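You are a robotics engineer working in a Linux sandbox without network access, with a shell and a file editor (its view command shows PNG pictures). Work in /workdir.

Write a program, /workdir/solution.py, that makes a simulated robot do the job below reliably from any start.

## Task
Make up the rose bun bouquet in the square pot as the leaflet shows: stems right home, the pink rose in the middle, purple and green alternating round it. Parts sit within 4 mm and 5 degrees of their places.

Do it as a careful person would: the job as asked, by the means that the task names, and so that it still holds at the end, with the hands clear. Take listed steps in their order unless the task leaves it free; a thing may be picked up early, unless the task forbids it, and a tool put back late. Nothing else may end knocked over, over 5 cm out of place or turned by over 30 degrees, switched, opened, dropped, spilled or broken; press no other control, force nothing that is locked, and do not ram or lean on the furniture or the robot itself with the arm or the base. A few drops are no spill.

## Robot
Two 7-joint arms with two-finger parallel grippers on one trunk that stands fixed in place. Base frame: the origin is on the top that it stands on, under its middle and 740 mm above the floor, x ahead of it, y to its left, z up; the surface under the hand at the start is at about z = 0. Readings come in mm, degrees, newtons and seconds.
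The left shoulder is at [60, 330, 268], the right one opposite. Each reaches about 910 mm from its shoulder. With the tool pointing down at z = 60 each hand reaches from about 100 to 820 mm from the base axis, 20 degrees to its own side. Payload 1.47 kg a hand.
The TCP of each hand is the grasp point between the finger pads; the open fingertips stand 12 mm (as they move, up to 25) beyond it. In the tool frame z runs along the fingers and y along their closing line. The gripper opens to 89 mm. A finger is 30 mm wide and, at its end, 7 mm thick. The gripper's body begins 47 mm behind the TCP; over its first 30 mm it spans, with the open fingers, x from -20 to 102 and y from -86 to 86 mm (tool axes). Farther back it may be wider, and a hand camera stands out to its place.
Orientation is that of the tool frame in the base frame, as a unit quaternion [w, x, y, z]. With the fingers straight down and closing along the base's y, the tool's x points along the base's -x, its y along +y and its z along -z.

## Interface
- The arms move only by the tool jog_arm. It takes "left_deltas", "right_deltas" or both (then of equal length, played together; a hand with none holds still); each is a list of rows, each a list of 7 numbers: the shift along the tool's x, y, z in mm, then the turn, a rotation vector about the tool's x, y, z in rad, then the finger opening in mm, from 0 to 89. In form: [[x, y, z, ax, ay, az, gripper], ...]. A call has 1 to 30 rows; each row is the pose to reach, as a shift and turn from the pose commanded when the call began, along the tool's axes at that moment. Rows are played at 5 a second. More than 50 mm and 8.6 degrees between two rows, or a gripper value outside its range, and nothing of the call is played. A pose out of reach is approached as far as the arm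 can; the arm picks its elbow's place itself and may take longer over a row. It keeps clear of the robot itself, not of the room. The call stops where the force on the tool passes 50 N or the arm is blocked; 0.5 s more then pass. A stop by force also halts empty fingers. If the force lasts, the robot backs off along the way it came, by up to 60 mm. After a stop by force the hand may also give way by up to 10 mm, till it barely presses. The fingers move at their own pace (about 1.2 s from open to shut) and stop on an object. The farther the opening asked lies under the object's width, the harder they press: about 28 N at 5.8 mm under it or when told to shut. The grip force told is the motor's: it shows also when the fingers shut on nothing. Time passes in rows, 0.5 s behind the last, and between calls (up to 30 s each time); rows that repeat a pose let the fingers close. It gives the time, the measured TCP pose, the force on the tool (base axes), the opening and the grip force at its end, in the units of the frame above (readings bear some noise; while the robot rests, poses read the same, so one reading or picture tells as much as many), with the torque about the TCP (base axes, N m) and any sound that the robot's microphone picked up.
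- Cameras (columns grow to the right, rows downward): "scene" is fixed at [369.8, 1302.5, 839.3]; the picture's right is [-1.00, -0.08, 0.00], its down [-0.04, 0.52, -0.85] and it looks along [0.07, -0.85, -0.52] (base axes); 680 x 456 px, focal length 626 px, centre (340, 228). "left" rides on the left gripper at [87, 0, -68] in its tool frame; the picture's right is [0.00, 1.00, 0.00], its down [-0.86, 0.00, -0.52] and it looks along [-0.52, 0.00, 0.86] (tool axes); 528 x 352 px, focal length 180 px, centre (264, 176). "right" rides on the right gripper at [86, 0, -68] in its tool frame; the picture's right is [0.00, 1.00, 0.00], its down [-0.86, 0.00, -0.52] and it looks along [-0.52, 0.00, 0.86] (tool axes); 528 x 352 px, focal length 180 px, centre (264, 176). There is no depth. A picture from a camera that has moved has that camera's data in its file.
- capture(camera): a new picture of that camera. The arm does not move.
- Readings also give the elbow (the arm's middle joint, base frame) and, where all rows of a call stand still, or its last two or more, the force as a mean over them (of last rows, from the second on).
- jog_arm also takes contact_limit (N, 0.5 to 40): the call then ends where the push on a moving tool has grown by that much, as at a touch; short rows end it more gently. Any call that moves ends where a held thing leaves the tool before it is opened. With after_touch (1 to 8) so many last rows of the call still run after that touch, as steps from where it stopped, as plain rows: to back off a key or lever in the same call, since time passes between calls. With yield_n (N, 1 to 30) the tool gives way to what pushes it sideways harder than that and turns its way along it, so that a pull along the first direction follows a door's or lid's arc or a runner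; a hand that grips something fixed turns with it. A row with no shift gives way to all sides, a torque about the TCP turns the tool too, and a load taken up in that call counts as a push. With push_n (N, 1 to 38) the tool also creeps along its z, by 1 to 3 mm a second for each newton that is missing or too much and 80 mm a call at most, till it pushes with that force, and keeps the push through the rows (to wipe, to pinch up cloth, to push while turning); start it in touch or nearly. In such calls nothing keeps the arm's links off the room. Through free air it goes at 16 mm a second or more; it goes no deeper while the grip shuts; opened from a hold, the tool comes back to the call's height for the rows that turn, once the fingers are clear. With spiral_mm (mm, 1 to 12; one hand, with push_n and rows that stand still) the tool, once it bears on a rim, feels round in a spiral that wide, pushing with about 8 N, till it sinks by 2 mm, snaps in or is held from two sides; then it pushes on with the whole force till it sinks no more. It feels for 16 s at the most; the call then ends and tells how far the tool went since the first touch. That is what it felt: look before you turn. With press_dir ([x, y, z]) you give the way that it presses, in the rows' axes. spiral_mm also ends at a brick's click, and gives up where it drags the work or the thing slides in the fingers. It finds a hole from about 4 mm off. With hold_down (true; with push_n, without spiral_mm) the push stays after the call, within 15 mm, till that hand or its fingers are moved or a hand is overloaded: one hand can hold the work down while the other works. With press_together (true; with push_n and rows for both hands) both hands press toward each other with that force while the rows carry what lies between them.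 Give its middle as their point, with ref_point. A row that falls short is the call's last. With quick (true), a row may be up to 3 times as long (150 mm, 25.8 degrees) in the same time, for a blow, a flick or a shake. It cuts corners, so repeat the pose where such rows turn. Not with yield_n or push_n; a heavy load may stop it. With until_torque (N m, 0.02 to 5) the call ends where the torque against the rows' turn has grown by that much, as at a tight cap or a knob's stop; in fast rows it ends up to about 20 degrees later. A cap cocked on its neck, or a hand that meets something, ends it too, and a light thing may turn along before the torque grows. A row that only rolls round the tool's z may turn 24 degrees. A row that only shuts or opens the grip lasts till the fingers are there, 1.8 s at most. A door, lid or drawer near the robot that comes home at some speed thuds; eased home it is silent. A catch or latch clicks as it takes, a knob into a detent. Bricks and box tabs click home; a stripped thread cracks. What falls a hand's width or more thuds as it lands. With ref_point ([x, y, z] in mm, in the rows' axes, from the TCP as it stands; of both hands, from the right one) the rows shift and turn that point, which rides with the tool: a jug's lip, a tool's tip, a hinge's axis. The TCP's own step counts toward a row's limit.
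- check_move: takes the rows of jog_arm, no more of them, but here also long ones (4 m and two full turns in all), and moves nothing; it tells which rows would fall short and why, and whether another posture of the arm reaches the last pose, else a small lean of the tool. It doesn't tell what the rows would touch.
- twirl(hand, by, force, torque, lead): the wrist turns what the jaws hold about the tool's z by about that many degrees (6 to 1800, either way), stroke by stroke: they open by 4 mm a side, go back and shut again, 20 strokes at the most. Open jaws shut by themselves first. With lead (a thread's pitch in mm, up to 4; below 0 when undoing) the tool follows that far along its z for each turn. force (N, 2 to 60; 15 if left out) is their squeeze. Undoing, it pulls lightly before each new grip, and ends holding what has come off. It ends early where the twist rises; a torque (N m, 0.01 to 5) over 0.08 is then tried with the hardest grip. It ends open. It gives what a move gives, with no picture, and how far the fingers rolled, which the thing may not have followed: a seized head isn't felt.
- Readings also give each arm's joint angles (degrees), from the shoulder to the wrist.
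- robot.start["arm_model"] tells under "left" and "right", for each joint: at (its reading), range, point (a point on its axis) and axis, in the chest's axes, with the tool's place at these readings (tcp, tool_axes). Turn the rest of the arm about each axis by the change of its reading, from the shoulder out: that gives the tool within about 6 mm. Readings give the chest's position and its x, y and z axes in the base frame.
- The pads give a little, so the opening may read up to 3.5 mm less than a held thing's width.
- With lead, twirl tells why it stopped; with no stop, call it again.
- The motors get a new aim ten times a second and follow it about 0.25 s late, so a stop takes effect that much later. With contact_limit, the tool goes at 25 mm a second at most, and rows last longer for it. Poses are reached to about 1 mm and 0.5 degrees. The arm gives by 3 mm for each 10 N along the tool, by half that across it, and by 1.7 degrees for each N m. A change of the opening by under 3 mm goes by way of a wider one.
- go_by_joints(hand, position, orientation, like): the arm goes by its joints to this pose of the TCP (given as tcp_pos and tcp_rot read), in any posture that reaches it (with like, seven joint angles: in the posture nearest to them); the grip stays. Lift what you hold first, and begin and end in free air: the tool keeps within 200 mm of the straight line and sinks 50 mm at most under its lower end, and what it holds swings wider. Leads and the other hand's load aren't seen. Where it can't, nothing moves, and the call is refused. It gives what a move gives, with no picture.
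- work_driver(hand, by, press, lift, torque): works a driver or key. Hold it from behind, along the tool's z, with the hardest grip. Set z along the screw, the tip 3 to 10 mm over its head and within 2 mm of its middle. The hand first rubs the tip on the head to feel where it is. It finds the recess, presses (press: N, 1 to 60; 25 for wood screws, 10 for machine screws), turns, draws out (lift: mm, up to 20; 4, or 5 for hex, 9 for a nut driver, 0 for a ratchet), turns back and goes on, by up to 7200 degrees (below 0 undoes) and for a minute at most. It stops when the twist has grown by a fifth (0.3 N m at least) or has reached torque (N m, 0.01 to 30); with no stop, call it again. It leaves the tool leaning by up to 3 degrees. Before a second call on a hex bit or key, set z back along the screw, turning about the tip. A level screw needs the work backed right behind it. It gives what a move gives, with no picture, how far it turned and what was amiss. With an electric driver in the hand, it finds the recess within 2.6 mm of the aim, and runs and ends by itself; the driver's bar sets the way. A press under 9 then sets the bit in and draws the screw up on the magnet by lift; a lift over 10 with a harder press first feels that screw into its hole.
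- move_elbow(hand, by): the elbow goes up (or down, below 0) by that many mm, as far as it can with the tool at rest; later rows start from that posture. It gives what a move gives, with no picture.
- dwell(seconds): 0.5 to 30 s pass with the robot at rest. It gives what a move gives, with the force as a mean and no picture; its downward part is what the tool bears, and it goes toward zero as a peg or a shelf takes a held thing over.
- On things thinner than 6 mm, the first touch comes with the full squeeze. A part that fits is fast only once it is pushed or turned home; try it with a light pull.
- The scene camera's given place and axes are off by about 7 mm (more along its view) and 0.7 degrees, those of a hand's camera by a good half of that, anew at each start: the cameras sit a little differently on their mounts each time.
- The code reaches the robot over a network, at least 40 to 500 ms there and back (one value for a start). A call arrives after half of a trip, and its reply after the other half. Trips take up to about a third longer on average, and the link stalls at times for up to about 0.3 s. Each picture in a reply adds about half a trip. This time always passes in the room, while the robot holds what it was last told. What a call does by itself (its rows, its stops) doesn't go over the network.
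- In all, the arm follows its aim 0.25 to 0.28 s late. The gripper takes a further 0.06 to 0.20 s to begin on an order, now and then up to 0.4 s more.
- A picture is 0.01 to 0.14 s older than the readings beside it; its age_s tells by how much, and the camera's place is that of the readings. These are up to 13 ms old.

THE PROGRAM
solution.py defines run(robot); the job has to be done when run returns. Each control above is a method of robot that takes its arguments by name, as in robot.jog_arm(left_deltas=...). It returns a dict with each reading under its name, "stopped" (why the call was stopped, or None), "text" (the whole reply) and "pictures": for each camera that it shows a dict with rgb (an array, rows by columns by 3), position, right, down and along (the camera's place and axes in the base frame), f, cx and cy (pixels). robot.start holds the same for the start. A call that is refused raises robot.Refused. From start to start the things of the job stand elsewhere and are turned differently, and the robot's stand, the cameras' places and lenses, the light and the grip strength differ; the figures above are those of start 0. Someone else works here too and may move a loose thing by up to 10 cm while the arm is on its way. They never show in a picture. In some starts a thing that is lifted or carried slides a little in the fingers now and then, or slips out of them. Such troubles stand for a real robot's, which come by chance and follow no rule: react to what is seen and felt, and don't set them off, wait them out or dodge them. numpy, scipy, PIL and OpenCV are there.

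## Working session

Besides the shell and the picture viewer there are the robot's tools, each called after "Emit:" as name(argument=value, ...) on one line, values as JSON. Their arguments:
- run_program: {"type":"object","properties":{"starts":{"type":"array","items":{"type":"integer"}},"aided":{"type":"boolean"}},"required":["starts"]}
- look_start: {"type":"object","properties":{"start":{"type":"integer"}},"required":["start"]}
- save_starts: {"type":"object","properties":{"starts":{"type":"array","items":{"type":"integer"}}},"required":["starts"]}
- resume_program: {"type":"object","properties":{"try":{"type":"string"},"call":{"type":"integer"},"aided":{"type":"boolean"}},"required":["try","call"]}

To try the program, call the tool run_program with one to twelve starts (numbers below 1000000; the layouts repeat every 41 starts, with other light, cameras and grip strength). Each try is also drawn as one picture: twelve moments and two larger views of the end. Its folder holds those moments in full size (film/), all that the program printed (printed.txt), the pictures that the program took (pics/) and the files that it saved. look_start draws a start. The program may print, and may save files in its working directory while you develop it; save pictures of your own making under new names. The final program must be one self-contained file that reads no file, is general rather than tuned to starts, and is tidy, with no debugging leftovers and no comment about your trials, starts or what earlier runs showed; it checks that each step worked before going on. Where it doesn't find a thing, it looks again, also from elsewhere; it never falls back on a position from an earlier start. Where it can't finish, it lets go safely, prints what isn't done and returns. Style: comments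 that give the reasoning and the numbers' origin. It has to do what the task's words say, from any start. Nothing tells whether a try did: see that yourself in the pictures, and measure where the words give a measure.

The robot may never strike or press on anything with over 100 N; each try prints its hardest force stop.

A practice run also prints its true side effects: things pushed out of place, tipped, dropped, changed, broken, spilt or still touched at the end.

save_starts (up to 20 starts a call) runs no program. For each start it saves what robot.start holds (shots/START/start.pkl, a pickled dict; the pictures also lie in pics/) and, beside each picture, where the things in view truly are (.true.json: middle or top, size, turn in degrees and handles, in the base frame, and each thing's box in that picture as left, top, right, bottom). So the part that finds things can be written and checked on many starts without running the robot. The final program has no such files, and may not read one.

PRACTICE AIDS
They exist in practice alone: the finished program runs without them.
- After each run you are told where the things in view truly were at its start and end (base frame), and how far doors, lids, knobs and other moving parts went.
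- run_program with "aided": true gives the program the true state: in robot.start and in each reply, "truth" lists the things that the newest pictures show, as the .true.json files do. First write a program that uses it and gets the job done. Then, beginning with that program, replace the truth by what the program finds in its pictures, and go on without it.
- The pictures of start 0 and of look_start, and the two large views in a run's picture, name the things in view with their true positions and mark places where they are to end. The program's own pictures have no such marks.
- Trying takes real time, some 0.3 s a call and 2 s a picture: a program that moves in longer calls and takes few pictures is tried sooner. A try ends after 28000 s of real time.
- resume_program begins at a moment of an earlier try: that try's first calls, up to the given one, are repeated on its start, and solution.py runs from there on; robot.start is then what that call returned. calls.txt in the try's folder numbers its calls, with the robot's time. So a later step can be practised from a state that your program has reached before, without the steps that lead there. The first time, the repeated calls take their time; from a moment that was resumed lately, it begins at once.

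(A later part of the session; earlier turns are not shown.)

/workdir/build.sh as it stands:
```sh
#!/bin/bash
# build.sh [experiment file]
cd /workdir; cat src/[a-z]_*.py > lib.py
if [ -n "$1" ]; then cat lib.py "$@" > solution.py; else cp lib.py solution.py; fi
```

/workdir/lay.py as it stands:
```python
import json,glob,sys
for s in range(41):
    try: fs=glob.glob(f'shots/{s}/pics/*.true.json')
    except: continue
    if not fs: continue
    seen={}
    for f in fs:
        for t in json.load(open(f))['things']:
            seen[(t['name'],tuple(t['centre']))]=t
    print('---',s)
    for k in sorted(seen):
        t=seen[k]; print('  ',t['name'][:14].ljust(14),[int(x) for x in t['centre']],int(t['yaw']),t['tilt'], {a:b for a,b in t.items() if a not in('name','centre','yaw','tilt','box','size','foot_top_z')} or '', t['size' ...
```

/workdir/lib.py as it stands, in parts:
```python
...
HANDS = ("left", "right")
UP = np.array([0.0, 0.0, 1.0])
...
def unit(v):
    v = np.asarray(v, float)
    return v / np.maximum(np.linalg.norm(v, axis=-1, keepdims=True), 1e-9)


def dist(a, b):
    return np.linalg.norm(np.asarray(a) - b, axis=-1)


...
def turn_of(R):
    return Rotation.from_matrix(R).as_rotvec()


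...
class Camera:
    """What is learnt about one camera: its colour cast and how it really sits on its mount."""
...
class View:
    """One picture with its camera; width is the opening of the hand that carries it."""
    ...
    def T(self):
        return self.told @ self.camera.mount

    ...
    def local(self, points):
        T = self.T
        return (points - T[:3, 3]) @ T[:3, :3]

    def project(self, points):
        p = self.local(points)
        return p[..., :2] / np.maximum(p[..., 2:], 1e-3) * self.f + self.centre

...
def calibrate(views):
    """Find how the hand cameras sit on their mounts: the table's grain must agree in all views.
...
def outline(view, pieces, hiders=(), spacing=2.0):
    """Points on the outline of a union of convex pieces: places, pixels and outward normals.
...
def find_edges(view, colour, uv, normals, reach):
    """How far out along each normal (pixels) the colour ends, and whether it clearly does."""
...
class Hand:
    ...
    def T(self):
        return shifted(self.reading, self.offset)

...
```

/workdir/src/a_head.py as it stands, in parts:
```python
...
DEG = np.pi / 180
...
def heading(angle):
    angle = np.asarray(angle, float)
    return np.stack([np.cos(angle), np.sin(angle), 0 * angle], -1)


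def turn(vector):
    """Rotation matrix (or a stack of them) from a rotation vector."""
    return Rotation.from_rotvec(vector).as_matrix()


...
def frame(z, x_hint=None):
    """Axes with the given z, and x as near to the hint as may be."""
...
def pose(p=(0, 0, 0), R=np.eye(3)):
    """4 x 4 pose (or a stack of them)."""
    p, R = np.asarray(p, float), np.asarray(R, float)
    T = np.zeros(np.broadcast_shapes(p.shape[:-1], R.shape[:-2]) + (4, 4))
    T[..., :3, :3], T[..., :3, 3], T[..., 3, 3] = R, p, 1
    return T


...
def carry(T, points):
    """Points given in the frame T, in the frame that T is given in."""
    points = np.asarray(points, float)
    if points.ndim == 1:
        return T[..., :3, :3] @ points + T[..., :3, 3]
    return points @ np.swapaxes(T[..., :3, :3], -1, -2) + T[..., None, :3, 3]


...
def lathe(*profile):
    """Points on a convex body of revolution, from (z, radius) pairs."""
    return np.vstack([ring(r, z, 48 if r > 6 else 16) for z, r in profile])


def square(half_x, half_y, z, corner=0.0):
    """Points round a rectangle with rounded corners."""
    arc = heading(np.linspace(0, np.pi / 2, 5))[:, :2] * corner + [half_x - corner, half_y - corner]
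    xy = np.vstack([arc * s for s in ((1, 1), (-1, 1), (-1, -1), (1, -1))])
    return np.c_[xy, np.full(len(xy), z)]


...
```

```bash
cd /workdir; cat dump.py mont.py crop.py; python3 -c "
import pickle,numpy as np
np.set_printoptions(suppress=True,precision=0)
for r in ('005_start26','006_start26'):
  L=pickle.load(open(f'runs/{r}/log.pkl','rb'))
  for i,e in enumerate(L): print(r,i,e['tag'],e['h'],np.array(e['pic']['position']))
print(L[0]['truth'])
L=pickle.load(open('shots/26/start.pkl','rb'))
print(L.keys())
"; cat shots/26/pics/*scene*.true.json | head -c 3000
```

```text
import pickle,sys,cv2,numpy as np
# dump.py log tag cols scale out
L=pickle.load(open(sys.argv[1],'rb'))
ims=[]
for i,l in enumerate(L):
    if l['tag'] in sys.argv[2].split(',') or str(i) in sys.argv[2].split(','):
        im=cv2.resize(l['pic']['rgb'][...,::-1],None,fx=float(sys.argv[4]),fy=float(sys.argv[4]),interpolation=cv2.INTER_CUBIC); cv2.putText(im,str(i),(3,20),0,.7,(0,255,255),2); ims.append(im)
c=int(sys.argv[3])
while len(ims)%c: ims.append(ims[0]*0)
cv2.imwrite(sys.argv[5],np.vstack([np.hstack(ims[i:i+c]) for i in range(0,len(ims),c)]))
import sys,cv2,numpy as np
# usage: mont.py out cols scale files...
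out,cols,sc=sys.argv[1],int(sys.argv[2]),float(sys.argv[3])
ims=[cv2.imread(f) for f in sys.argv[4:]]
ims=[cv2.resize(i,None,fx=sc,fy=sc,interpolation=cv2.INTER_CUBIC if sc>1 else cv2.INTER_AREA) for i in ims]
h=max(i.shape[0] for i in ims);w=max(i.shape[1] for i in ims)
rows=(len(ims)+cols-1)//cols
M=np.zeros((rows*h,cols*w,3),np.uint8)
for k,i in enumerate(ims):
    M[k//cols*h:k//cols*h+i.shape[0],k%cols*w:k%cols*w+i.shape[1]]=i
    cv2.putText(M,sys.argv[4+k][-28:],(k%cols*w+3,k//cols*h+12),0,0.4,(0,255,255),1)
cv2.imwrite(out,M)
import sys,cv2
f,x0,y0,x1,y1,sc,out=sys.argv[1],*map(int,sys.argv[2:6]),float(sys.argv[6]),sys.argv[7]
i=cv2.imread(f)[y0:y1,x0:x1]
cv2.imwrite(out,cv2.resize(i,None,fx=sc,fy=sc,interpolation=cv2.INTER_CUBIC))
005_start26 0 cal left [250. 104. 419.]
005_start26 1 cal left [300.   2. 400.]
005_start26 2 cal left [350. 103. 380.]
005_start26 3 cal left [349. 202. 400.]
005_start26 4 cal left [199. 202. 349.]
005_start26 5 cal left [300. -48. 330.]
005_start26 6 holder left [163. 262. 299.]
005_start26 7 holder left [338. 209. 299.]
005_start26 8 holder left [392. 384. 299.]
005_start26 9 holder left [401. 285. 299.]
005_start26 10 holder left [240. 199. 300.]
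005_start26 11 grip left [350. 132. 460.]
005_start26 12 own right [ 264. -101.  467.]
005_start26 13 grip left [350. 132. 460.]
005_start26 14 own right [ 350. -186.  467.]
005_start26 15 grip left [350. 132. 460.]
005_start26 16 own right [ 350. -186.  467.]
005_start26 17 grip left [350. 132. 460.]
005_start26 18 own right [ 350. -186.  467.]
005_start26 19 grip left [350. 132. 460.]
005_start26 20 own right [437. -99. 467.]
005_start26 21 grip left [350. 132. 460.]
005_start26 22 own right [437. -99. 467.]
005_start26 23  scene [-158.  -50. 1413.]
006_start26 0 cal right [ 250. -250.  380.]
006_start26 1 cal right [ 200. -149.  350.]
006_start26 2 rose right [ 479. -222.  219.]
006_start26 3 rose right [399. -72. 139.]
006_start26 4 rose right [ 399. -142.  219.]
006_start26 5 rose right [ 249. -222.  139.]
006_start26 6 rose right [ 318. -222.  219.]
006_start26 7 rose right [ 400. -372.  139.]
006_start26 8 rose right [ 399. -302.  219.]
006_start26 9 cal left [250. 100. 420.]
006_start26 10 cal left [299.   0. 400.]
006_start26 11 cal left [350. 200. 400.]
006_start26 12 cal left [200. 200. 350.]
006_start26 13 holder left [320. 242. 240.]
006_start26 14 holder left [252. 234. 240.]
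006_start26 15 holder left [236. 400. 240.]
006_start26 16 pot left [258.  26. 230.]
006_start26 17 stem left [573. 478. 155.]
006_start26 18 stem left [503. 547. 155.]
006_start26 19 stem left [432. 478. 154.]
006_start26 20 stem left [454. 528. 154.]
006_start26 21 stem2 left [452.  30. 139.]
006_start26 22 stem2 left [337.  82. 140.]
[{'name': 'square gift pot', 'centre': [264.0, 85.0, 44.0], 'size': [100.0, 100.0, 87.0], 'yaw': -51.0, 'tilt': 0, 'foot_top_z': [0.0, 87.0]}, {'name': 'stem holder', 'centre': [278.0, 321.0, 82.0], 'size': [156.0, 156.0, 163.0], 'yaw': 163.0, 'tilt': 0, 'foot_top_z': [0.0, 163.0]}, {'name': 'pink steamed rose', 'centre': [399.0, -222.0, 29.0], 'size': [49.0, 49.0, 41.0], 'yaw': -93.0, 'tilt': 0, 'foot_top_z': [8.0, 49.0]}, {'name': 'cupped stem', 'centre': [503.0, 478.0, 15.0], 'size': [55.0, 52.0, 115.0], 'yaw': 19.0, 'tilt': 78, 'foot_top_z': [-25.0, 55.0]}, {'name': 'purple steamed rose', 'centre': [137.0, -27.0, 21.0], 'size': [49.0, 49.0, 41.0], 'yaw': 33.0, 'tilt': 0, 'foot_top_z': [0.0, 41.0]}, {'name': 'cupped stem', 'centre': [572.0, 166.0, 15.0], 'size': [55.0, 52.0, 115.0], 'yaw': -160.0, 'tilt': 78, 'foot_top_z': [-25.0, 55.0]}, {'name': 'green steamed rose', 'centre': [347.0, -294.0, 29.0], 'size': [49.0, 49.0, 41.0], 'yaw': -23.0, 'tilt': 0, 'foot_top_z': [8.0, 49.0]}, {'name': 'cupped stem', 'centre': [454.0, 261.0, 66.0], 'size': [55.0, 52.0, 115.0], 'yaw': -91.0, 'tilt': 1, 'foot_top_z': [7.0, 124.0]}, {'name': 'purple steamed rose', 'centre': [450.0, -150.0, 29.0], 'size': [49.0, 49.0, 41.0], 'yaw': 47.0, 'tilt': 0, 'foot_top_z': [8.0, 49.0]}, {'name': 'cupped stem', 'centre': [452.0, 179.0, 66.0], 'size': [55.0, 52.0, 115.0], 'yaw': -91.0, 'tilt': 2, 'foot_top_z': [7.0, 124.0]}, {'name': 'green steamed rose', 'centre':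 [441.0, -299.0, 29.0], 'size': [49.0, 49.0, 41.0], 'yaw': 117.0, 'tilt': 0, 'foot_top_z': [8.0, 49.0]}, {'name': 'bun board', 'centre': [399.0, -222.0, 4.0], 'size': [230.0, 170.0, 8.0], 'yaw': -93.0, 'tilt': 0, 'foot_top_z': [0.0, 8.0]}, {'name': 'leaflet', 'centre': [652.0, -165.0, 133.0], 'size': [420.0, 193.0, 265.0], 'yaw': -84.0, 'tilt': 0, 'foot_top_z': [0.0, 265.0]}]
dict_keys(['stopped', 'text', 'time', 'left_tcp_pos', 'left_tcp_rot', 'left_ft_force', 'left_wrist_torque', 'left_width', 'left_finger_force', 'left_joint angles', 'left_elbow', 'right_tcp_pos', 'right_tcp_rot', 'right_ft_force', 'right_wrist_torque', 'right_width', 'right_finger_force', 'right_joint angles', 'right_elbow', 'chest position', 'chest axes', 'pictures', 'arm_model'])
{"time_s": 0.0, "things": [{"name": "square gift pot", "centre": [264.0, 85.0, 44.0], "size": [100.0, 100.0, 87.0], "yaw": -51.0, "tilt": 0, "foot_top_z": [0.0, 87.0], "box": [283, 223, 342, 286]}, {"name": "stem holder", "centre": [278.0, 321.0, 82.0], "size": [156.0, 156.0, 163.0], "yaw": 163.0, "tilt": 0, "foot_top_z": [0.0, 163.0], "box": [187, 199, 241, 262]}, {"name": "pink steamed rose", "centre": [399.0, -222.0, 29.0], "size": [49.0, 49.0, 41.0], "yaw": -93.0, "tilt": 0, "foot_top_z": [8.0, 49.0], "box": [443, 216, 461, 235]}, {"name": "cupped stem", "centre": [503.0, 478.0, 15.0], "size": [55.0, 52.0, 115.0], "yaw": 19.0, "tilt": 78, "foot_top_z": [-25.0, 55.0], "box": [156, 129, 200, 153]}, {"name": "purple steamed rose", "centre": [137.0, -27.0, 21.0], "size": [49.0, 49.0, 41.0], "yaw": 33.0, "tilt": 0, "foot_top_z": [0.0, 41.0], "box": [342, 311, 361, 331]}, {"name": "cupped stem", "centre": [572.0, 166.0, 15.0], "size": [55.0, 52.0, 115.0], "yaw": -160.0, "tilt": 78, "foot_top_z": [-25.0, 55.0]}, {"name": "green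 steamed rose", "centre": [347.0, -294.0, 29.0], "size": [49.0, 49.0, 41.0], "yaw": -23.0, "tilt": 0, "foot_top_z": [8.0, 49.0], "box": [470, 242, 489, 260]}, {"name": "cupped stem", "centre": [454.0, 261.0, 66.0], "size": [55.0, 52.0, 115.0], "yaw": -91.0, "tilt": 1, "foot_top_z": [7.0, 124.0], "box": [241, 146, 264, 173]}, {"name": "purple steamed rose", "centre": [450.0, -150.0, 29.0], "size": [49.0, 49.0, 41.0], "yaw": 47.0, "tilt": 0, "foot_top_z": [8.0, 49.0], "box": [415, 192, 432, 212]}, {"name": "cupped stem", "centre": [452.0, 179.0, 66.0], "size": [55.0, 52.0, 115.0], "yaw": -91.0, "tilt": 2, "foot_top_z": [7.0, 124.0], "box": [274, 154, 295, 179]}, {"name": "green steamed rose", "centre": [441.0, -299.0, 29.0], "size": [49.0, 49.0, 41.0], "yaw": 117.0, "tilt": 0, "foot_top_z": [8.0, 49.0], "box": [477, 205, 495, 225]}, {"name": "bun board", "centre": [399.0, -222.0, 4.0], "size": [230.0, 170.0, 8.0], "yaw": -93.0, "tilt": 0, "foot_top_z": [0.0, 8.0], "box": [396, 188, 503, 273]}, {"name": "leaflet", "centre": [652.0, -165.0, 133.0], "size": [420.0, 193.0, 265.0], "yaw": -84.0, "tilt": 0, "foot_top_z": [0.0, 265.0], "box": [358, 47, 553, 171]}]}
```

```bash
cd /workdir; python3 dump.py runs/006_start26/log.pkl 2,3,5,13,14,16,17,18,21 3 1.2 v/a.png; python3 lay.py | head -70
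```

```text
--- 0
   bun board      [240, -54, 4] -129 0  [230.0, 170.0, 8.0]
   cupped stem    [558, 29, 15] 42 78  [55.0, 52.0, 115.0]
   cupped stem    [655, 148, 15] -13 78  [55.0, 52.0, 115.0]
   cupped stem    [774, 354, 15] 153 78  [55.0, 52.0, 115.0]
   cupped stem    [792, 177, 15] 39 78  [55.0, 52.0, 115.0]
   green steamed  [117, -48, 25] 58 17  [49.0, 49.0, 41.0]
   green steamed  [229, -142, 29] 81 0  [49.0, 49.0, 41.0]
   leaflet        [437, -232, 133] -127 0  [420.0, 193.0, 265.0]
   pink steamed r [240, -54, 29] -129 0  [49.0, 49.0, 41.0]
   purple steamed [208, 25, 29] 84 0  [49.0, 49.0, 41.0]
   purple steamed [335, -37, 29] -37 0  [49.0, 49.0, 41.0]
   square gift po [346, 177, 44] 163 0  [100.0, 100.0, 87.0]
   stem holder    [498, 368, 82] -129 0  [156.0, 156.0, 163.0]
   stem rack      [624, 249, 20] -145 0  [320.0, 70.0, 40.0]
--- 1
   bun board      [319, -57, 4] -126 0  [230.0, 170.0, 8.0]
   cupped stem    [559, 139, 66] -135 2  [55.0, 52.0, 115.0]
   cupped stem    [618, 197, 66] -135 1  [55.0, 52.0, 115.0]
   cupped stem    [702, 39, 15] 94 78  [55.0, 52.0, 115.0]
   cupped stem    [833, 271, 15] 45 78  [55.0, 52.0, 115.0]
   green steamed  [238, -90, 29] -56 0  [49.0, 49.0, 41.0]
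   green steamed  [314, -145, 29] 84 0  [49.0, 49.0, 41.0]
   leaflet        [482, -260, 133] -137 0  [420.0, 193.0, 265.0]
   pink steamed r [319, -57, 29] -126 0  [49.0, 49.0, 41.0]
   purple steamed [179, 178, 21] -85 0  [49.0, 49.0, 41.0]
   purple steamed [433, -9, 29] -42 0  [49.0, 49.0, 41.0]
   square gift po [414, 241, 44] -35 0  [100.0, 100.0, 87.0]
   stem holder    [555, 373, 82] 29 0  [156.0, 156.0, 163.0]
   stem rack      [649, 228, 20] -135 0  [320.0, 70.0, 40.0]
--- 2
   bun board      [576, -399, 4] -56 0  
   cupped stem    [92, 144, 58] 179 180  
   cupped stem    [372, 113, 15] -77 78  
   cupped stem    [461, -165, 15] 154 78  
   cupped stem    [494, 28, 15] 63 78  
   green steamed  [542, -516, 26] -100 24  
   green steamed  [657, -434, 29] 154 0  
   pink steamed r [576, -399, 29] -56 0  
   purple steamed [449, -382, 26] 87 22  
   purple steamed [573, -310, 29] 84 0  
   square gift po [364, -281, 44] 107 0  
   stem holder    [152, -127, 82] 156 0  
   stem rack      [253, 25, 20] -39 0  
--- 3
   bun board      [397, 110, 4] -85 0  
   cupped stem    [432, 318, 66] -91 2  
   cupped stem    [435, 400, 66] -91 1  
   cupped stem    [600, 607, 15] 110 78  
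   cupped stem    [610, 390, 15] 54 78  
   green steamed  [90, 0, 21] 108 0  
   green steamed  [450, 40, 29] 125 0  
   leaflet        [641, -5, 133] -98 0  
   pink steamed r [397, 110, 29] -85 0  
   purple steamed [330, 186, 29] -18 0  
   purple steamed [445, 199, 29] -78 0  
   square gift po [213, 239, 44] -127 0  
   stem holder    [213, 477, 82] 10 0  
   stem rack      [437, 444, 20] -91 0  
--- 4
   bun board      [338, -74, 4] -128 0  
   cupped stem    [489, 95, 66] -134 2  
   cupped stem    [660, 135, 15] 125 78  
   cupped stem    [662, 66, 15] 30 78  
   cupped stem    [844, 197, 15] 39 78  
   green steamed  [195, -132, 25] -122 15  
   green steamed  [329, -162, 29] 82 0  
   leaflet        [425, -313, 133] -132 0  
   pink steamed r [338, -74, 29] -128 0  
   purple steamed [175, -5, 21] 89 0  Traceback (most recent call last):
  File "/workdir/lay.py", line 12, in <module>
    t=seen[k]; print('  ',t['name'][:14].ljust(14),[int(x) for x in t['centre']],int(t['yaw']),t['tilt'], {a:b for a,b in t.items() if a not in('name','centre','yaw','tilt','box','size','foot_top_z')} or '', t['size'] if s<2 else '')
               ~~~~~^^^^^^^^^^^^^^^^^^^^^^^^^^^^^^^^^^^^^^^^^^^^^^^^^^^^^^^^^^^^^^^^^^^^^^^^^^^^^^^^^^^^^^^^^^^^^^^^^^^^^^^^^^^^^^^^^^^^^^^^^^^^^^^^^^^^^^^^^^^^^^^^^^^^^^^^^^^^^^^^^^^^^^^^^^^^^^^^^^^^^^^^^^^^^^^^^^^^^^^^^^^^^^^^^^^^^
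BrokenPipeError: [Errno 32] Broken pipe
```

View /workdir/v/a.png

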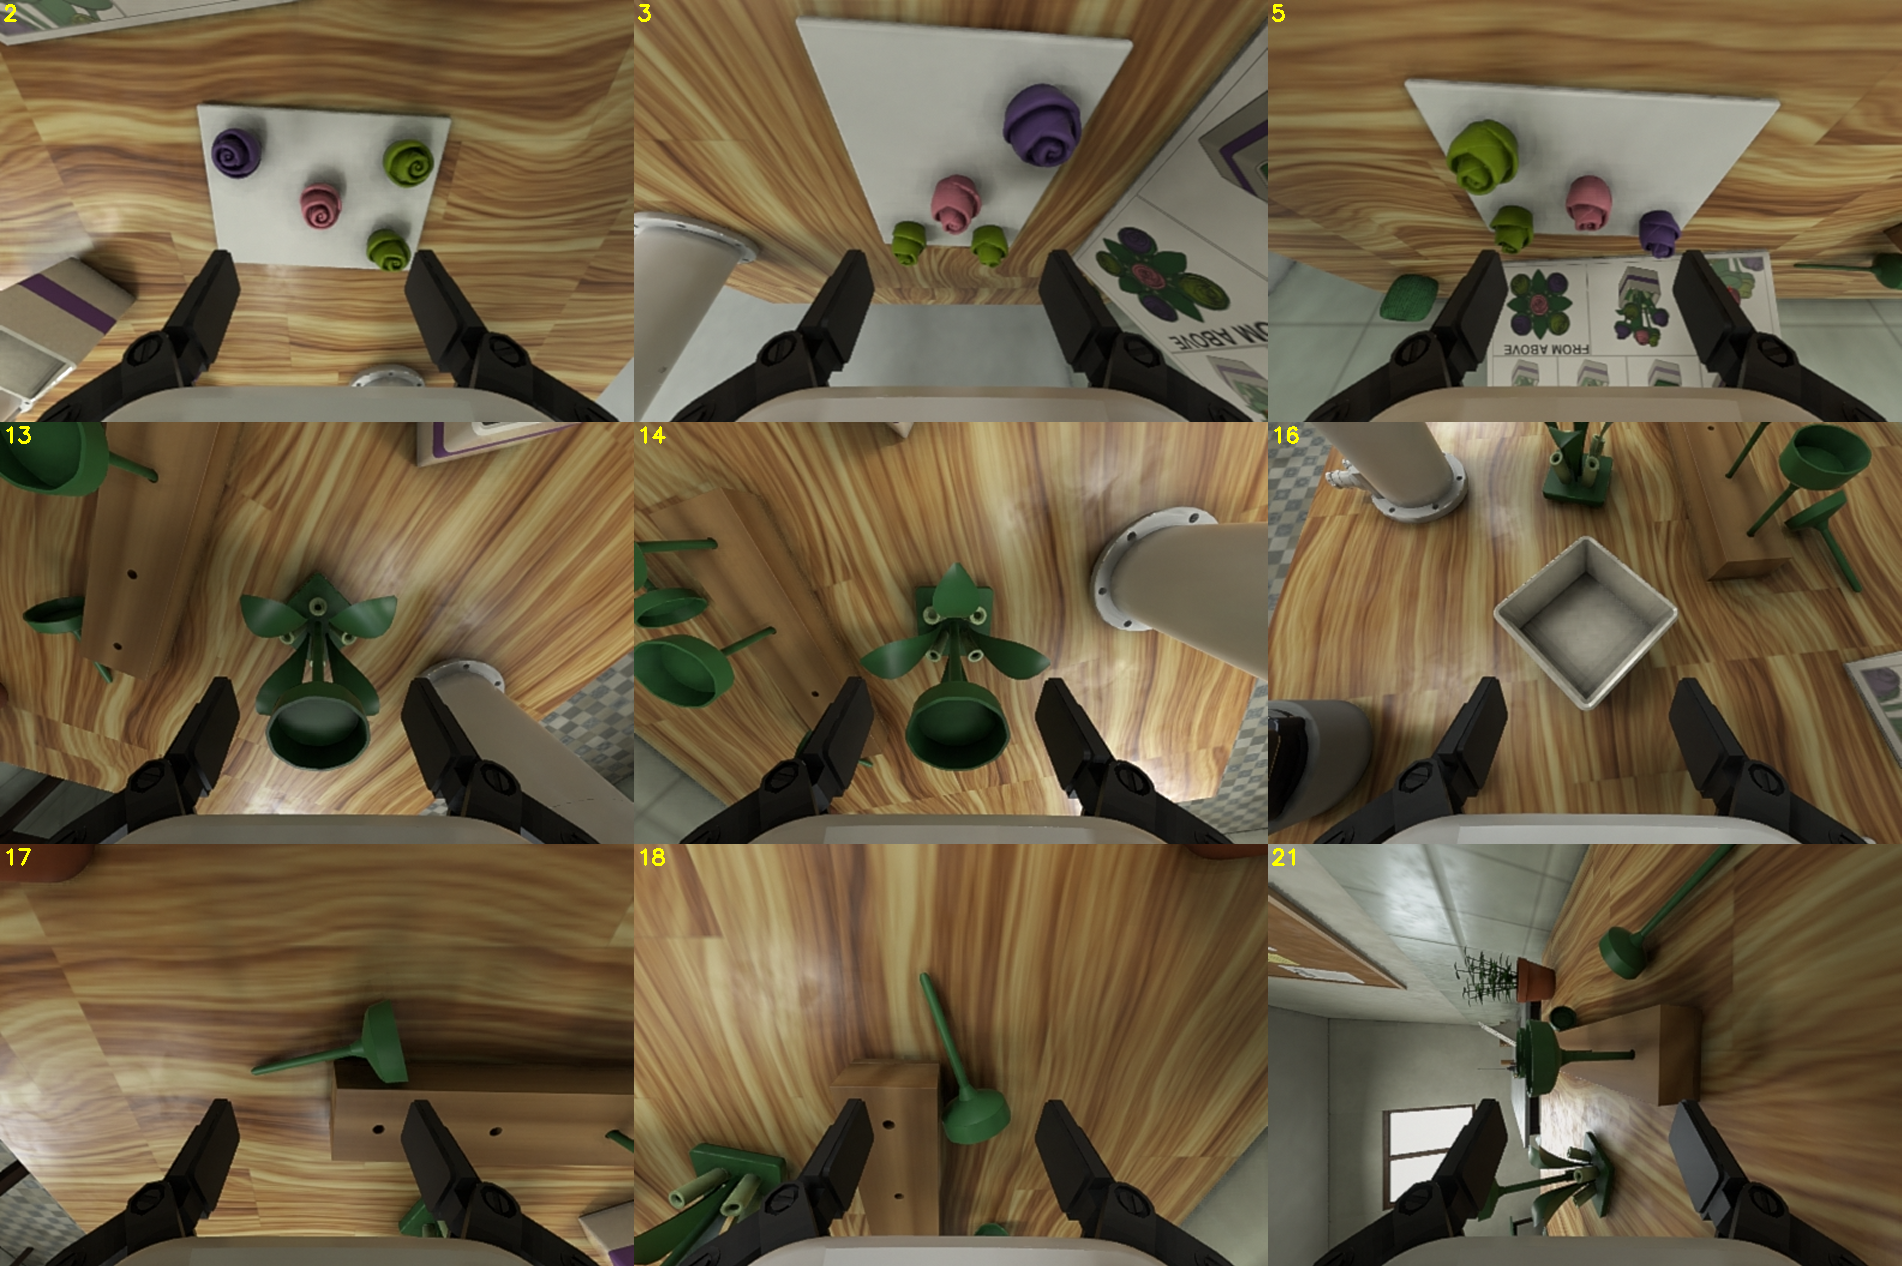

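View /workdir/start0/pics/000_scene.png

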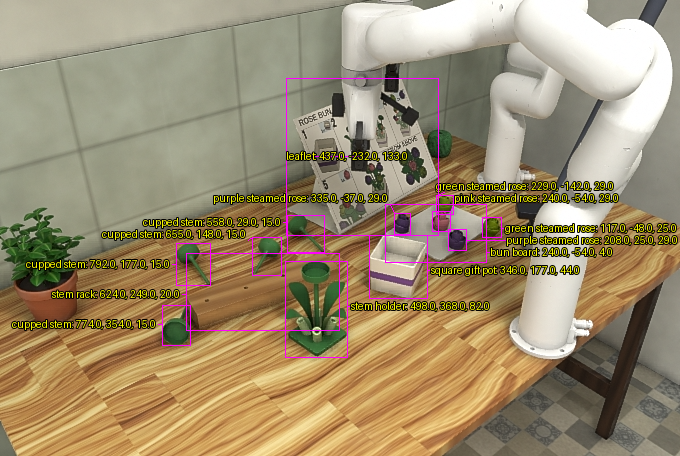

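```bash
cd /workdir; ./build.sh; cat > off.py <<'E'
from lib import *
import pickle,time,os
np.set_printoptions(suppress=True,precision=2,linewidth=170)
def load(runs,start):
    S=pickle.load(open(f'shots/{start}/start.pkl','rb'))
    cams={h:Camera(S['pictures'][h]) for h in ('left','right','scene')}
    out=[]
    for r in runs:
        L=pickle.load(open(f'runs/{r}/log.pkl','rb'))
        for e in L:
            v=View(e['pic'],cams[e['h']],e['rd'][e['h']+'_width'] if e['h']!='scene' else None); v.tag=e['tag']; v.h=e['h']; v.e=e; out.append(v)
    return cams,out
def zoom(v,c,r,size=520,pieces=(),lines=(),pts=(),gain=1.0,label=''):
    """virtual camera looking at c, radius r mm"""
    a=unit(c-v.eye); d=dist(c,v.eye)
    up=UP if abs(a[2])<.95 else -v.T[:3,1]
    dn=unit(-up+a*(a@up)); rt=np.cross(dn,a); f=size/2*d/r
    g=(np.dstack(np.meshgrid(np.arange(size),np.arange(size)))-size/2)/f
    P=v.eye+d*(a+g[...,:1]*rt+g[...,1:]*dn)
    im=cv2.remap(v.rgb,v.project(P).astype(np.float32),None,cv2.INTER_CUBIC)
    im=(255*np.clip(im/255.*gain,0,1)**.75).astype(np.uint8)[...,::-1].copy()
    def pr(p):
        p=np.atleast_2d(p)-v.eye; return (np.c_[p@rt,p@dn]/(p@a)[:,None]*f+size/2)
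    for p in pieces:
        h=cv2.convexHull((pr(p)*16).astype(np.int32)); cv2.polylines(im,[h],True,(0,255,255),1,cv2.LINE_AA,4)
    for p in lines: cv2.polylines(im,[(pr(p)*16).astype(np.int32)],True,(255,0,255),1,cv2.LINE_AA,4)
    for p in pts:
        for u in pr(p): cv2.circle(im,tuple((u*16).astype(int)),24,(0,0,255),-1,cv2.LINE_AA,4)
    cv2.putText(im,str(label),(3,18),0,.6,(0,255,255),2)
    return im
def mont(ims,c,out='v/a.png'):
    ims=list(ims)
    while len(ims)%c: ims.append(ims[0]*0)
    cv2.imwrite(out,np.vstack([np.hstack(ims[i:i+c]) for i in range(0,len(ims),c)]))
E
cat > t1.py <<'E'
from off import *
cams,V=load(['005_start26','006_start26'],26)
t=time.time()
use=[v for v in V if v.tag in('cal','holder','pot','rose','stem')]
print(calibrate(use),time.time()-t)
for h in HANDS: print(cams[h].mount[:3,3],300*turn_of(cams[h].mount[:3,:3]))
pickle.dump({h:cams[h].mount for h in HANDS},open('mount26.pkl','wb'))
H=np.array([278,321,70.])
mont([zoom(v,H,110,600,label=i,gain=1.5) for i,v in enumerate(V) if i in (24+16,24+20,24+21,24+13,24+14,24+22)],3)
E
python3 t1.py
```

```text
{<lib.Camera object at 0x7fb6b13570e0>: np.int64(1817), <lib.Camera object at 0x7fb6caa68f50>: np.int64(102)} 10.91017460823059
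[-2.12 -1.29 -1.88] [-1.26 -0.43 -1.36]
[-1.05  3.22 -1.58] [ 0.22 -2.38 -0.05]
```

View /workdir/v/a.png

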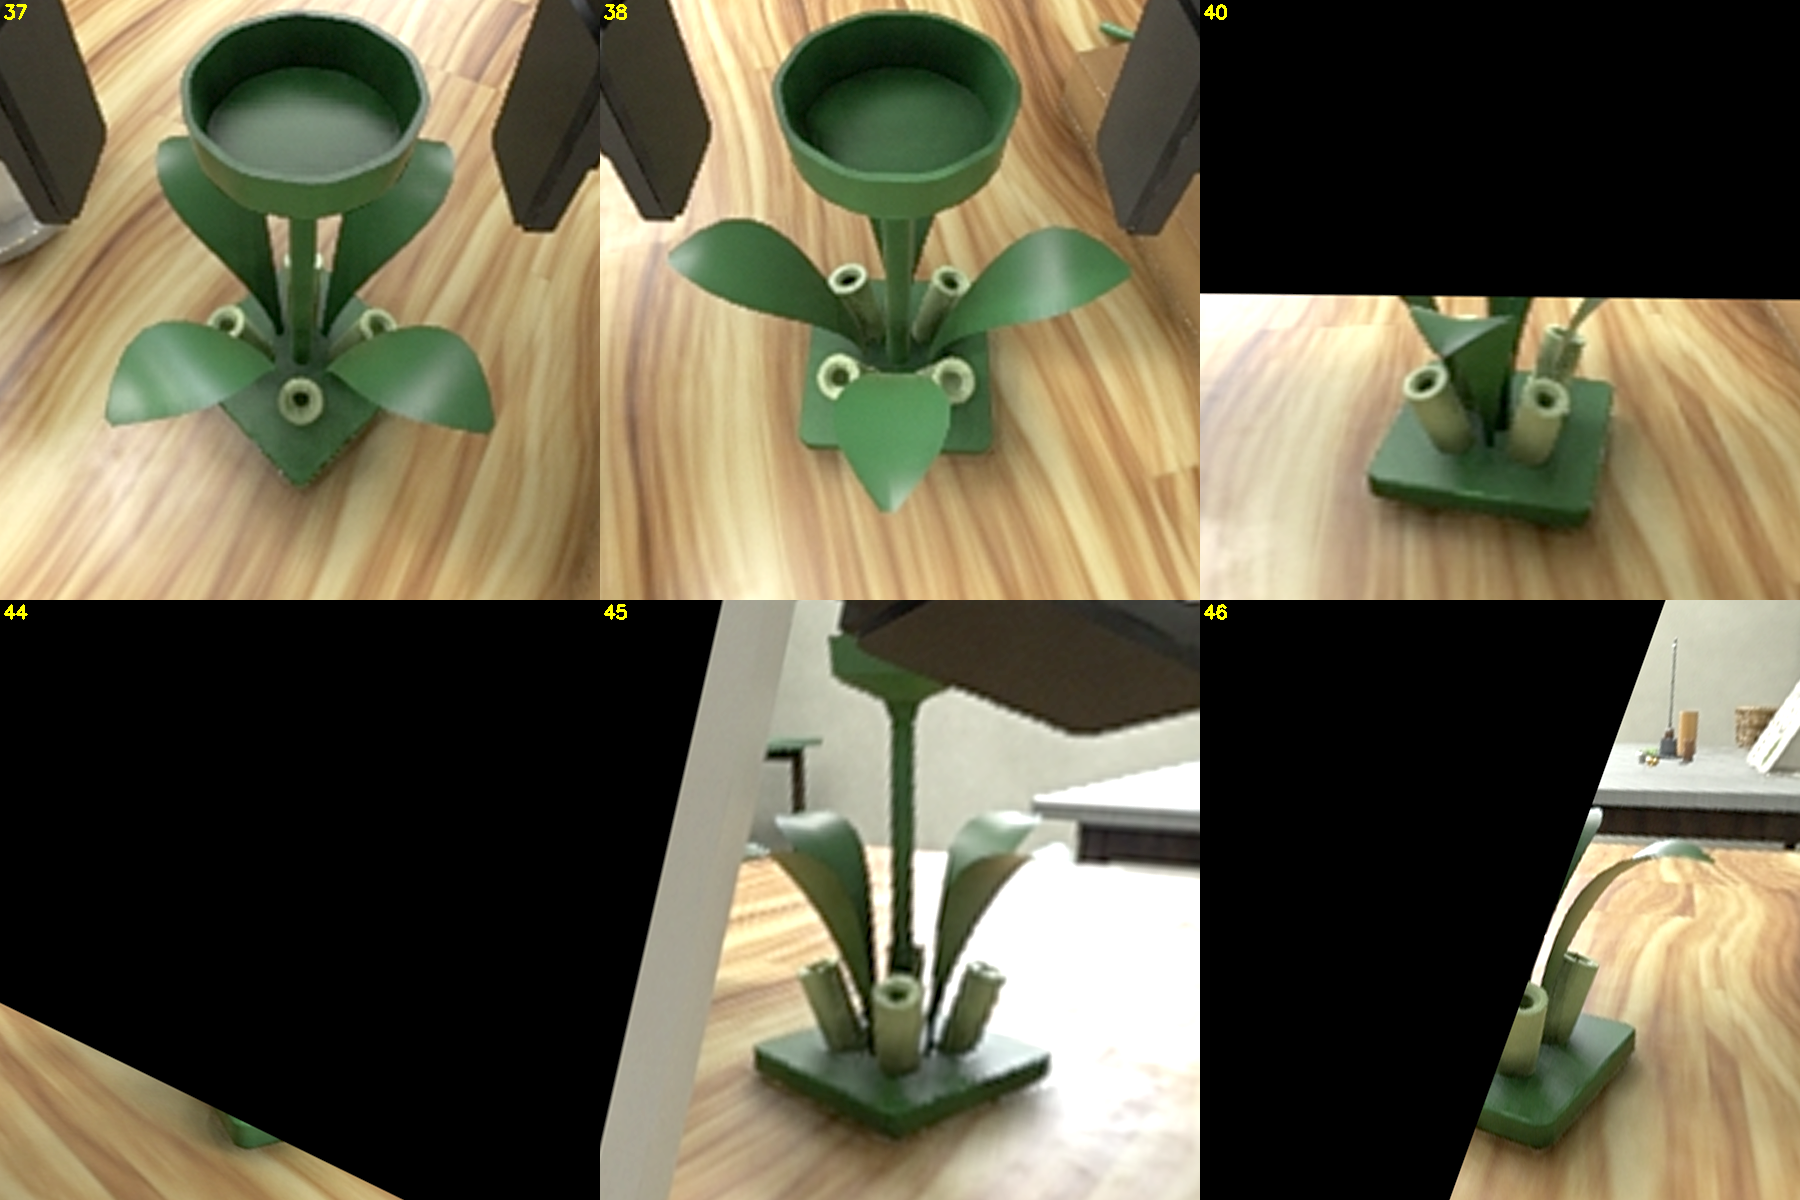

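```bash
cd /workdir; cat >> off.py <<'E'
def ray(v,c,r,size,u):
    a=unit(c-v.eye); d=dist(c,v.eye)
    up=UP if abs(a[2])<.95 else -v.T[:3,1]
    dn=unit(-up+a*(a@up)); rt=np.cross(dn,a); f=size/2*d/r
    g=(np.array(u)%size-size/2)/f
    return v.eye,unit(a+g[0]*rt+g[1]*dn)
def load26():
    cams,V=load(['005_start26','006_start26'],26)
    for h,m in pickle.load(open('mount26.pkl','rb')).items(): cams[h].mount=m
    return cams,V
E
cat > t1.py <<'E'
from off import *
cams,V=load26()
H=np.array([278,321,70.])
obs={'mouth':(45,[(37,300,400),(37,227,322),(37,376,325),(38,848,279),(38,948,281),(38,838,376),(38,953,380),(40,1426,383),(40,1546,398),(45,898,990),(45,820,967),(45,984,971)],(30,45)),
'leaf':(0,[(37,107,424),(37,493,433),(38,668,262),(38,1131,271),(38,889,512),(46,1712,860)],(78,100)),
'cup':(0,[(37,305,96),(38,897,95)],(0,163)),
'cupfloor':(0,[(37,305,125),(38,897,122)],(0,150)),
}
def f(x,pr=False):
    res=[]
    for k,(name,(off,pts,_)) in enumerate(obs.items()):
        r,z=x[3+2*k:5+2*k]
        if 'cup' in name: r=0
        P=np.r_[x[:2],0]+heading(x[2]+(off+90*np.arange(4))*DEG)*r+UP*z
        for i,a,b in pts:
            e,d=ray(V[i],H,110,600,(a,b)); c=np.cross(P-e,d); j=np.linalg.norm(c,axis=1).argmin(); res.append(c[j])
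            if pr: print(name,i,np.linalg.norm(c[j]))
    return np.concatenate(res)
x=least_squares(f,np.r_[278,321,163*DEG,np.ravel([o[2] for o in obs.values()])]).x
f(x,1);print(x,x[2]/DEG)
T=pose(np.r_[x[:2],0],turn(UP*x[2]))
def sock(k,tilt=22,L=36,R=6.5):
    m=heading((45+90*k)*DEG)*x[3]+UP*x[4]; a=heading((45+90*k)*DEG)*np.sin(tilt*DEG)+UP*np.cos(tilt*DEG)
    return carry(T@pose(m,frame(a)),lathe((0,R),(-L,R)))
P=[carry(T,np.vstack([square(39,39,0,4),square(39,39,10,4)])),carry(T,lathe((163,26),(147,26),(136,5))),carry(T,lathe((10,3.5),(140,3.5)))]+[sock(k) for k in range(4)]
mont([zoom(V[i],np.r_[x[:2],30],60,600,P,label=i,gain=1.5) for i in (37,38,40,45,46)]+[zoom(V[45],np.r_[x[:2],140],60,600,P,gain=1.5)],3)
E
python3 t1.py
```

```text
mouth 37 0.2826092149526867
mouth 37 1.3317397574655723
mouth 37 0.9153726168952814
mouth 38 0.19773852080624307
mouth 38 0.9929386732304932
mouth 38 0.788149483340062
mouth 38 0.5734265839911155
mouth 40 0.3822015315897999
mouth 40 0.4384649237394535
mouth 45 0.8568087766998719
mouth 45 0.5119941868813519
mouth 45 0.9931949930522507
leaf 37 0.1547913198295486
leaf 37 1.0526632349461158
leaf 38 1.1308505769668387
leaf 38 0.610170307994941
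leaf 38 0.15399222557187386
leaf 46 1.4742017598966355
cup 37 0.5962663273221236
cup 38 0.3203941313091023
cupfloor 37 0.7340914413405076
cupfloor 38 0.4208534612017318
[  277.52   322.89     2.85    31.1     43.82    76.88    91.94 -3488.77   160.54     0.     152.6 ] 163.30287757292936
```

View /workdir/v/a.png

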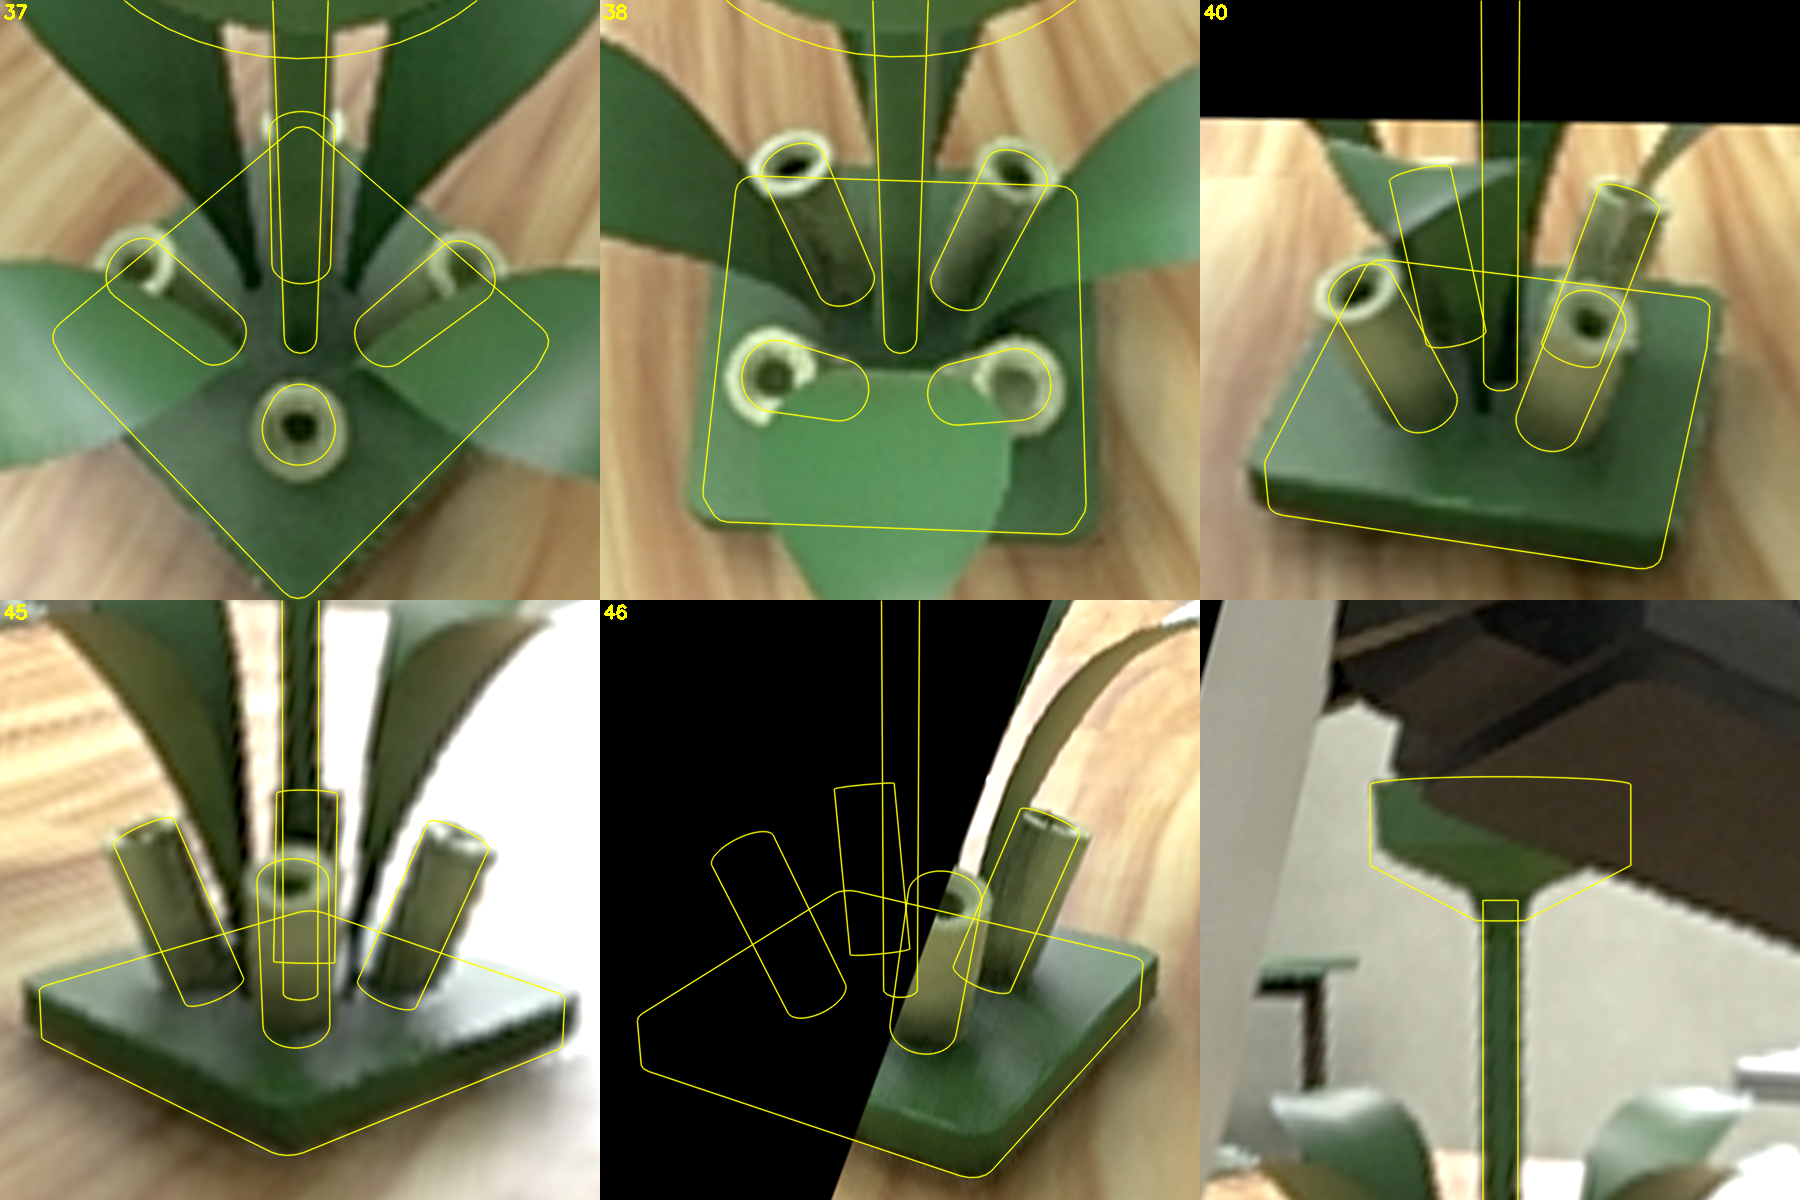

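```bash
cd /workdir; tail -12 runs/006_start26/printed.txt; cat >> off.py <<'E'
def sdist(v,pieces,uv):
    best=np.full(len(uv),99.)
    for p in pieces:
        if v.local(p)[:,2].min()<15: continue
        q=v.project(p); q=q[cv2.convexHull(q.astype(np.float32),returnPoints=False)[:,0]]
        s=np.roll(q,-1,0)-q; n=unit(np.c_[s[:,1],-s[:,0]])
        best=np.minimum(best,(uv@n.T-(q*n).sum(1)).max(1))
    return best
def shapefit(shape,x0,views,colour,reaches=(4,3,2,2,2),free=None,hiders=lambda x:()):
    x=dict(x0); keys=free or list(x0)
    for reach in reaches:
        E=[]
        for v in views:
            pl,uv,n=outline(v,shape(x),hiders(x),spacing=1.5)
            if len(uv):
                g,c=find_edges(v,colour,uv,n,reach); E.append((v,(uv+g[:,None]*n)[c]))
        def f(y):
            P=shape({**x,**dict(zip(keys,y))})
            return np.concatenate([sdist(v,P,uv) for v,uv in E]+[(y-np.array([x0[k] for k in keys]))*.03])
        s=least_squares(f,np.array([x[k] for k in keys],float),loss='cauchy',f_scale=reach/6,diff_step=None,max_nfev=15,x_scale=1.0)
        x.update(zip(keys,s.x))
    print({k:round(float(x[k]),2) for k in keys},'n',len(s.fun),'mad',np.median(np.abs(s.fun)).round(2))
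    return x,E
E
cat > t1.py <<'E'
from off import *
cams,V=load26()
def stem(x,i):
    a=heading(x['az%d'%i]*DEG)*np.sin(x['t%d'%i]*DEG)+UP*np.cos(x['t%d'%i]*DEG)
    T=pose([x['x%d'%i],x['y%d'%i],x['z%d'%i]],frame(a))
    return [carry(T,p) for p in (lathe((0,x['R']),(-x['h'],x['R2']),(-x['h2'],x['r2'])),lathe((-x['h2'],x['r2']),(-x['h3'],x['r'])),lathe((-20,x['r']),(-x['L']+x['tl'],x['r']),(-x['L'],x['rt'])))]
x=dict(R=25.5,R2=25.,h=15,h2=24,r2=6,h3=32,r=3.1,L=115,tl=4,rt=2)
C=np.array([503,480,15.])
for az in (19+90,19-90):
    a=heading(az*DEG)*np.sin(78*DEG)+UP*np.cos(78*DEG); print(C+a*57.5)
    if az<0: x.update(zip(('x0','y0','z0'),C+a*57.5),az0=az,t0=78)
x.update(x1=452,y1=181,z1=123,az1=0,t1=1,x2=454,y2=263,z2=123,az2=0,t2=1)
vs=V[41:45]+[V[45],V[46],V[40],V[37],V[38]]
sh=lambda x:stem(x,0)+stem(x,1)+stem(x,2)
rack=carry(pose([455,307,0],turn(UP*-91*DEG)),np.vstack([square(160,35,0),square(160,35,40)]))
x,E=shapefit(sh,x,vs,'stem',(8,5,3,2,2),free=[k for k in x if k[-1] in '012' and k not in('R2','h2','r2')])
x,E=shapefit(sh,x,vs,'stem',(3,2,2,2))
P=sh(x)
mont([zoom(V[i],C,65,600,P,label=i,gain=1.5) for i in (41,42,43,44)]+[zoom(V[i],np.array([452,181,90]),55,600,P,label=i,gain=1.5) for i in (45,46)],3)
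E
python3 t1.py
```

```text
no free way for the left arm
cannot go [258.83  29.7  124.13]
no free way for the left arm
no free way for the left arm
cannot go [483.34 150.91 138.33]
{<<run_path>.Camera object at 0x7f94a281b9d0>: np.int64(59), <<run_path>.Camera object at 0x7f94a1c557f0>: np.int64(190)} 0.662834644317627 [[ 1.    0.   -0.   -1.85]
 [-0.    1.    0.   -1.16]
 [ 0.   -0.    1.   -3.2 ]
 [ 0.    0.    0.    1.  ]] [[ 1.   -0.   -0.01  1.67]
 [ 0.    1.   -0.    2.95]
 [ 0.01  0.    1.   -2.32]
 [ 0.    0.    0.    1.  ]] [-0.47  2.19 -0.05] [-0.14  0.18 -0.42]
[484.69 533.18  26.95]
[521.31 426.82  26.95]
{'x0': 522.03, 'y0': 427.55, 'z0': 28.12, 'az0': -69.24, 't0': 77.39, 'x1': 450.6, 'y1': 182.53, 'z1': 123.24, 'az1': -82.65, 't1': -1.88, 'x2': 454.25, 'y2': 262.33, 'z2': 123.34, 'az2': -47.59, 't2': 1.16} n 2284 mad 0.33
{'R': 26.44, 'R2': 25.09, 'h': 13.28, 'h2': 22.73, 'r2': 6.97, 'h3': 31.28, 'r': 3.37, 'L': 114.95, 'tl': 2.91, 'rt': 2.06, 'x0': 521.84, 'y0': 427.68, 'z0': 27.38, 'az0': -69.39, 't0': 77.7, 'x1': 449.89, 'y1': 181.9, 'z1': 122.73, 'az1': -47.85, 't1': -1.67, 'x2': 453.42, 'y2': 261.77, 'z2': 122.86, 'az2': -94.07, 't2': 1.46} n 2283 mad 0.22
```

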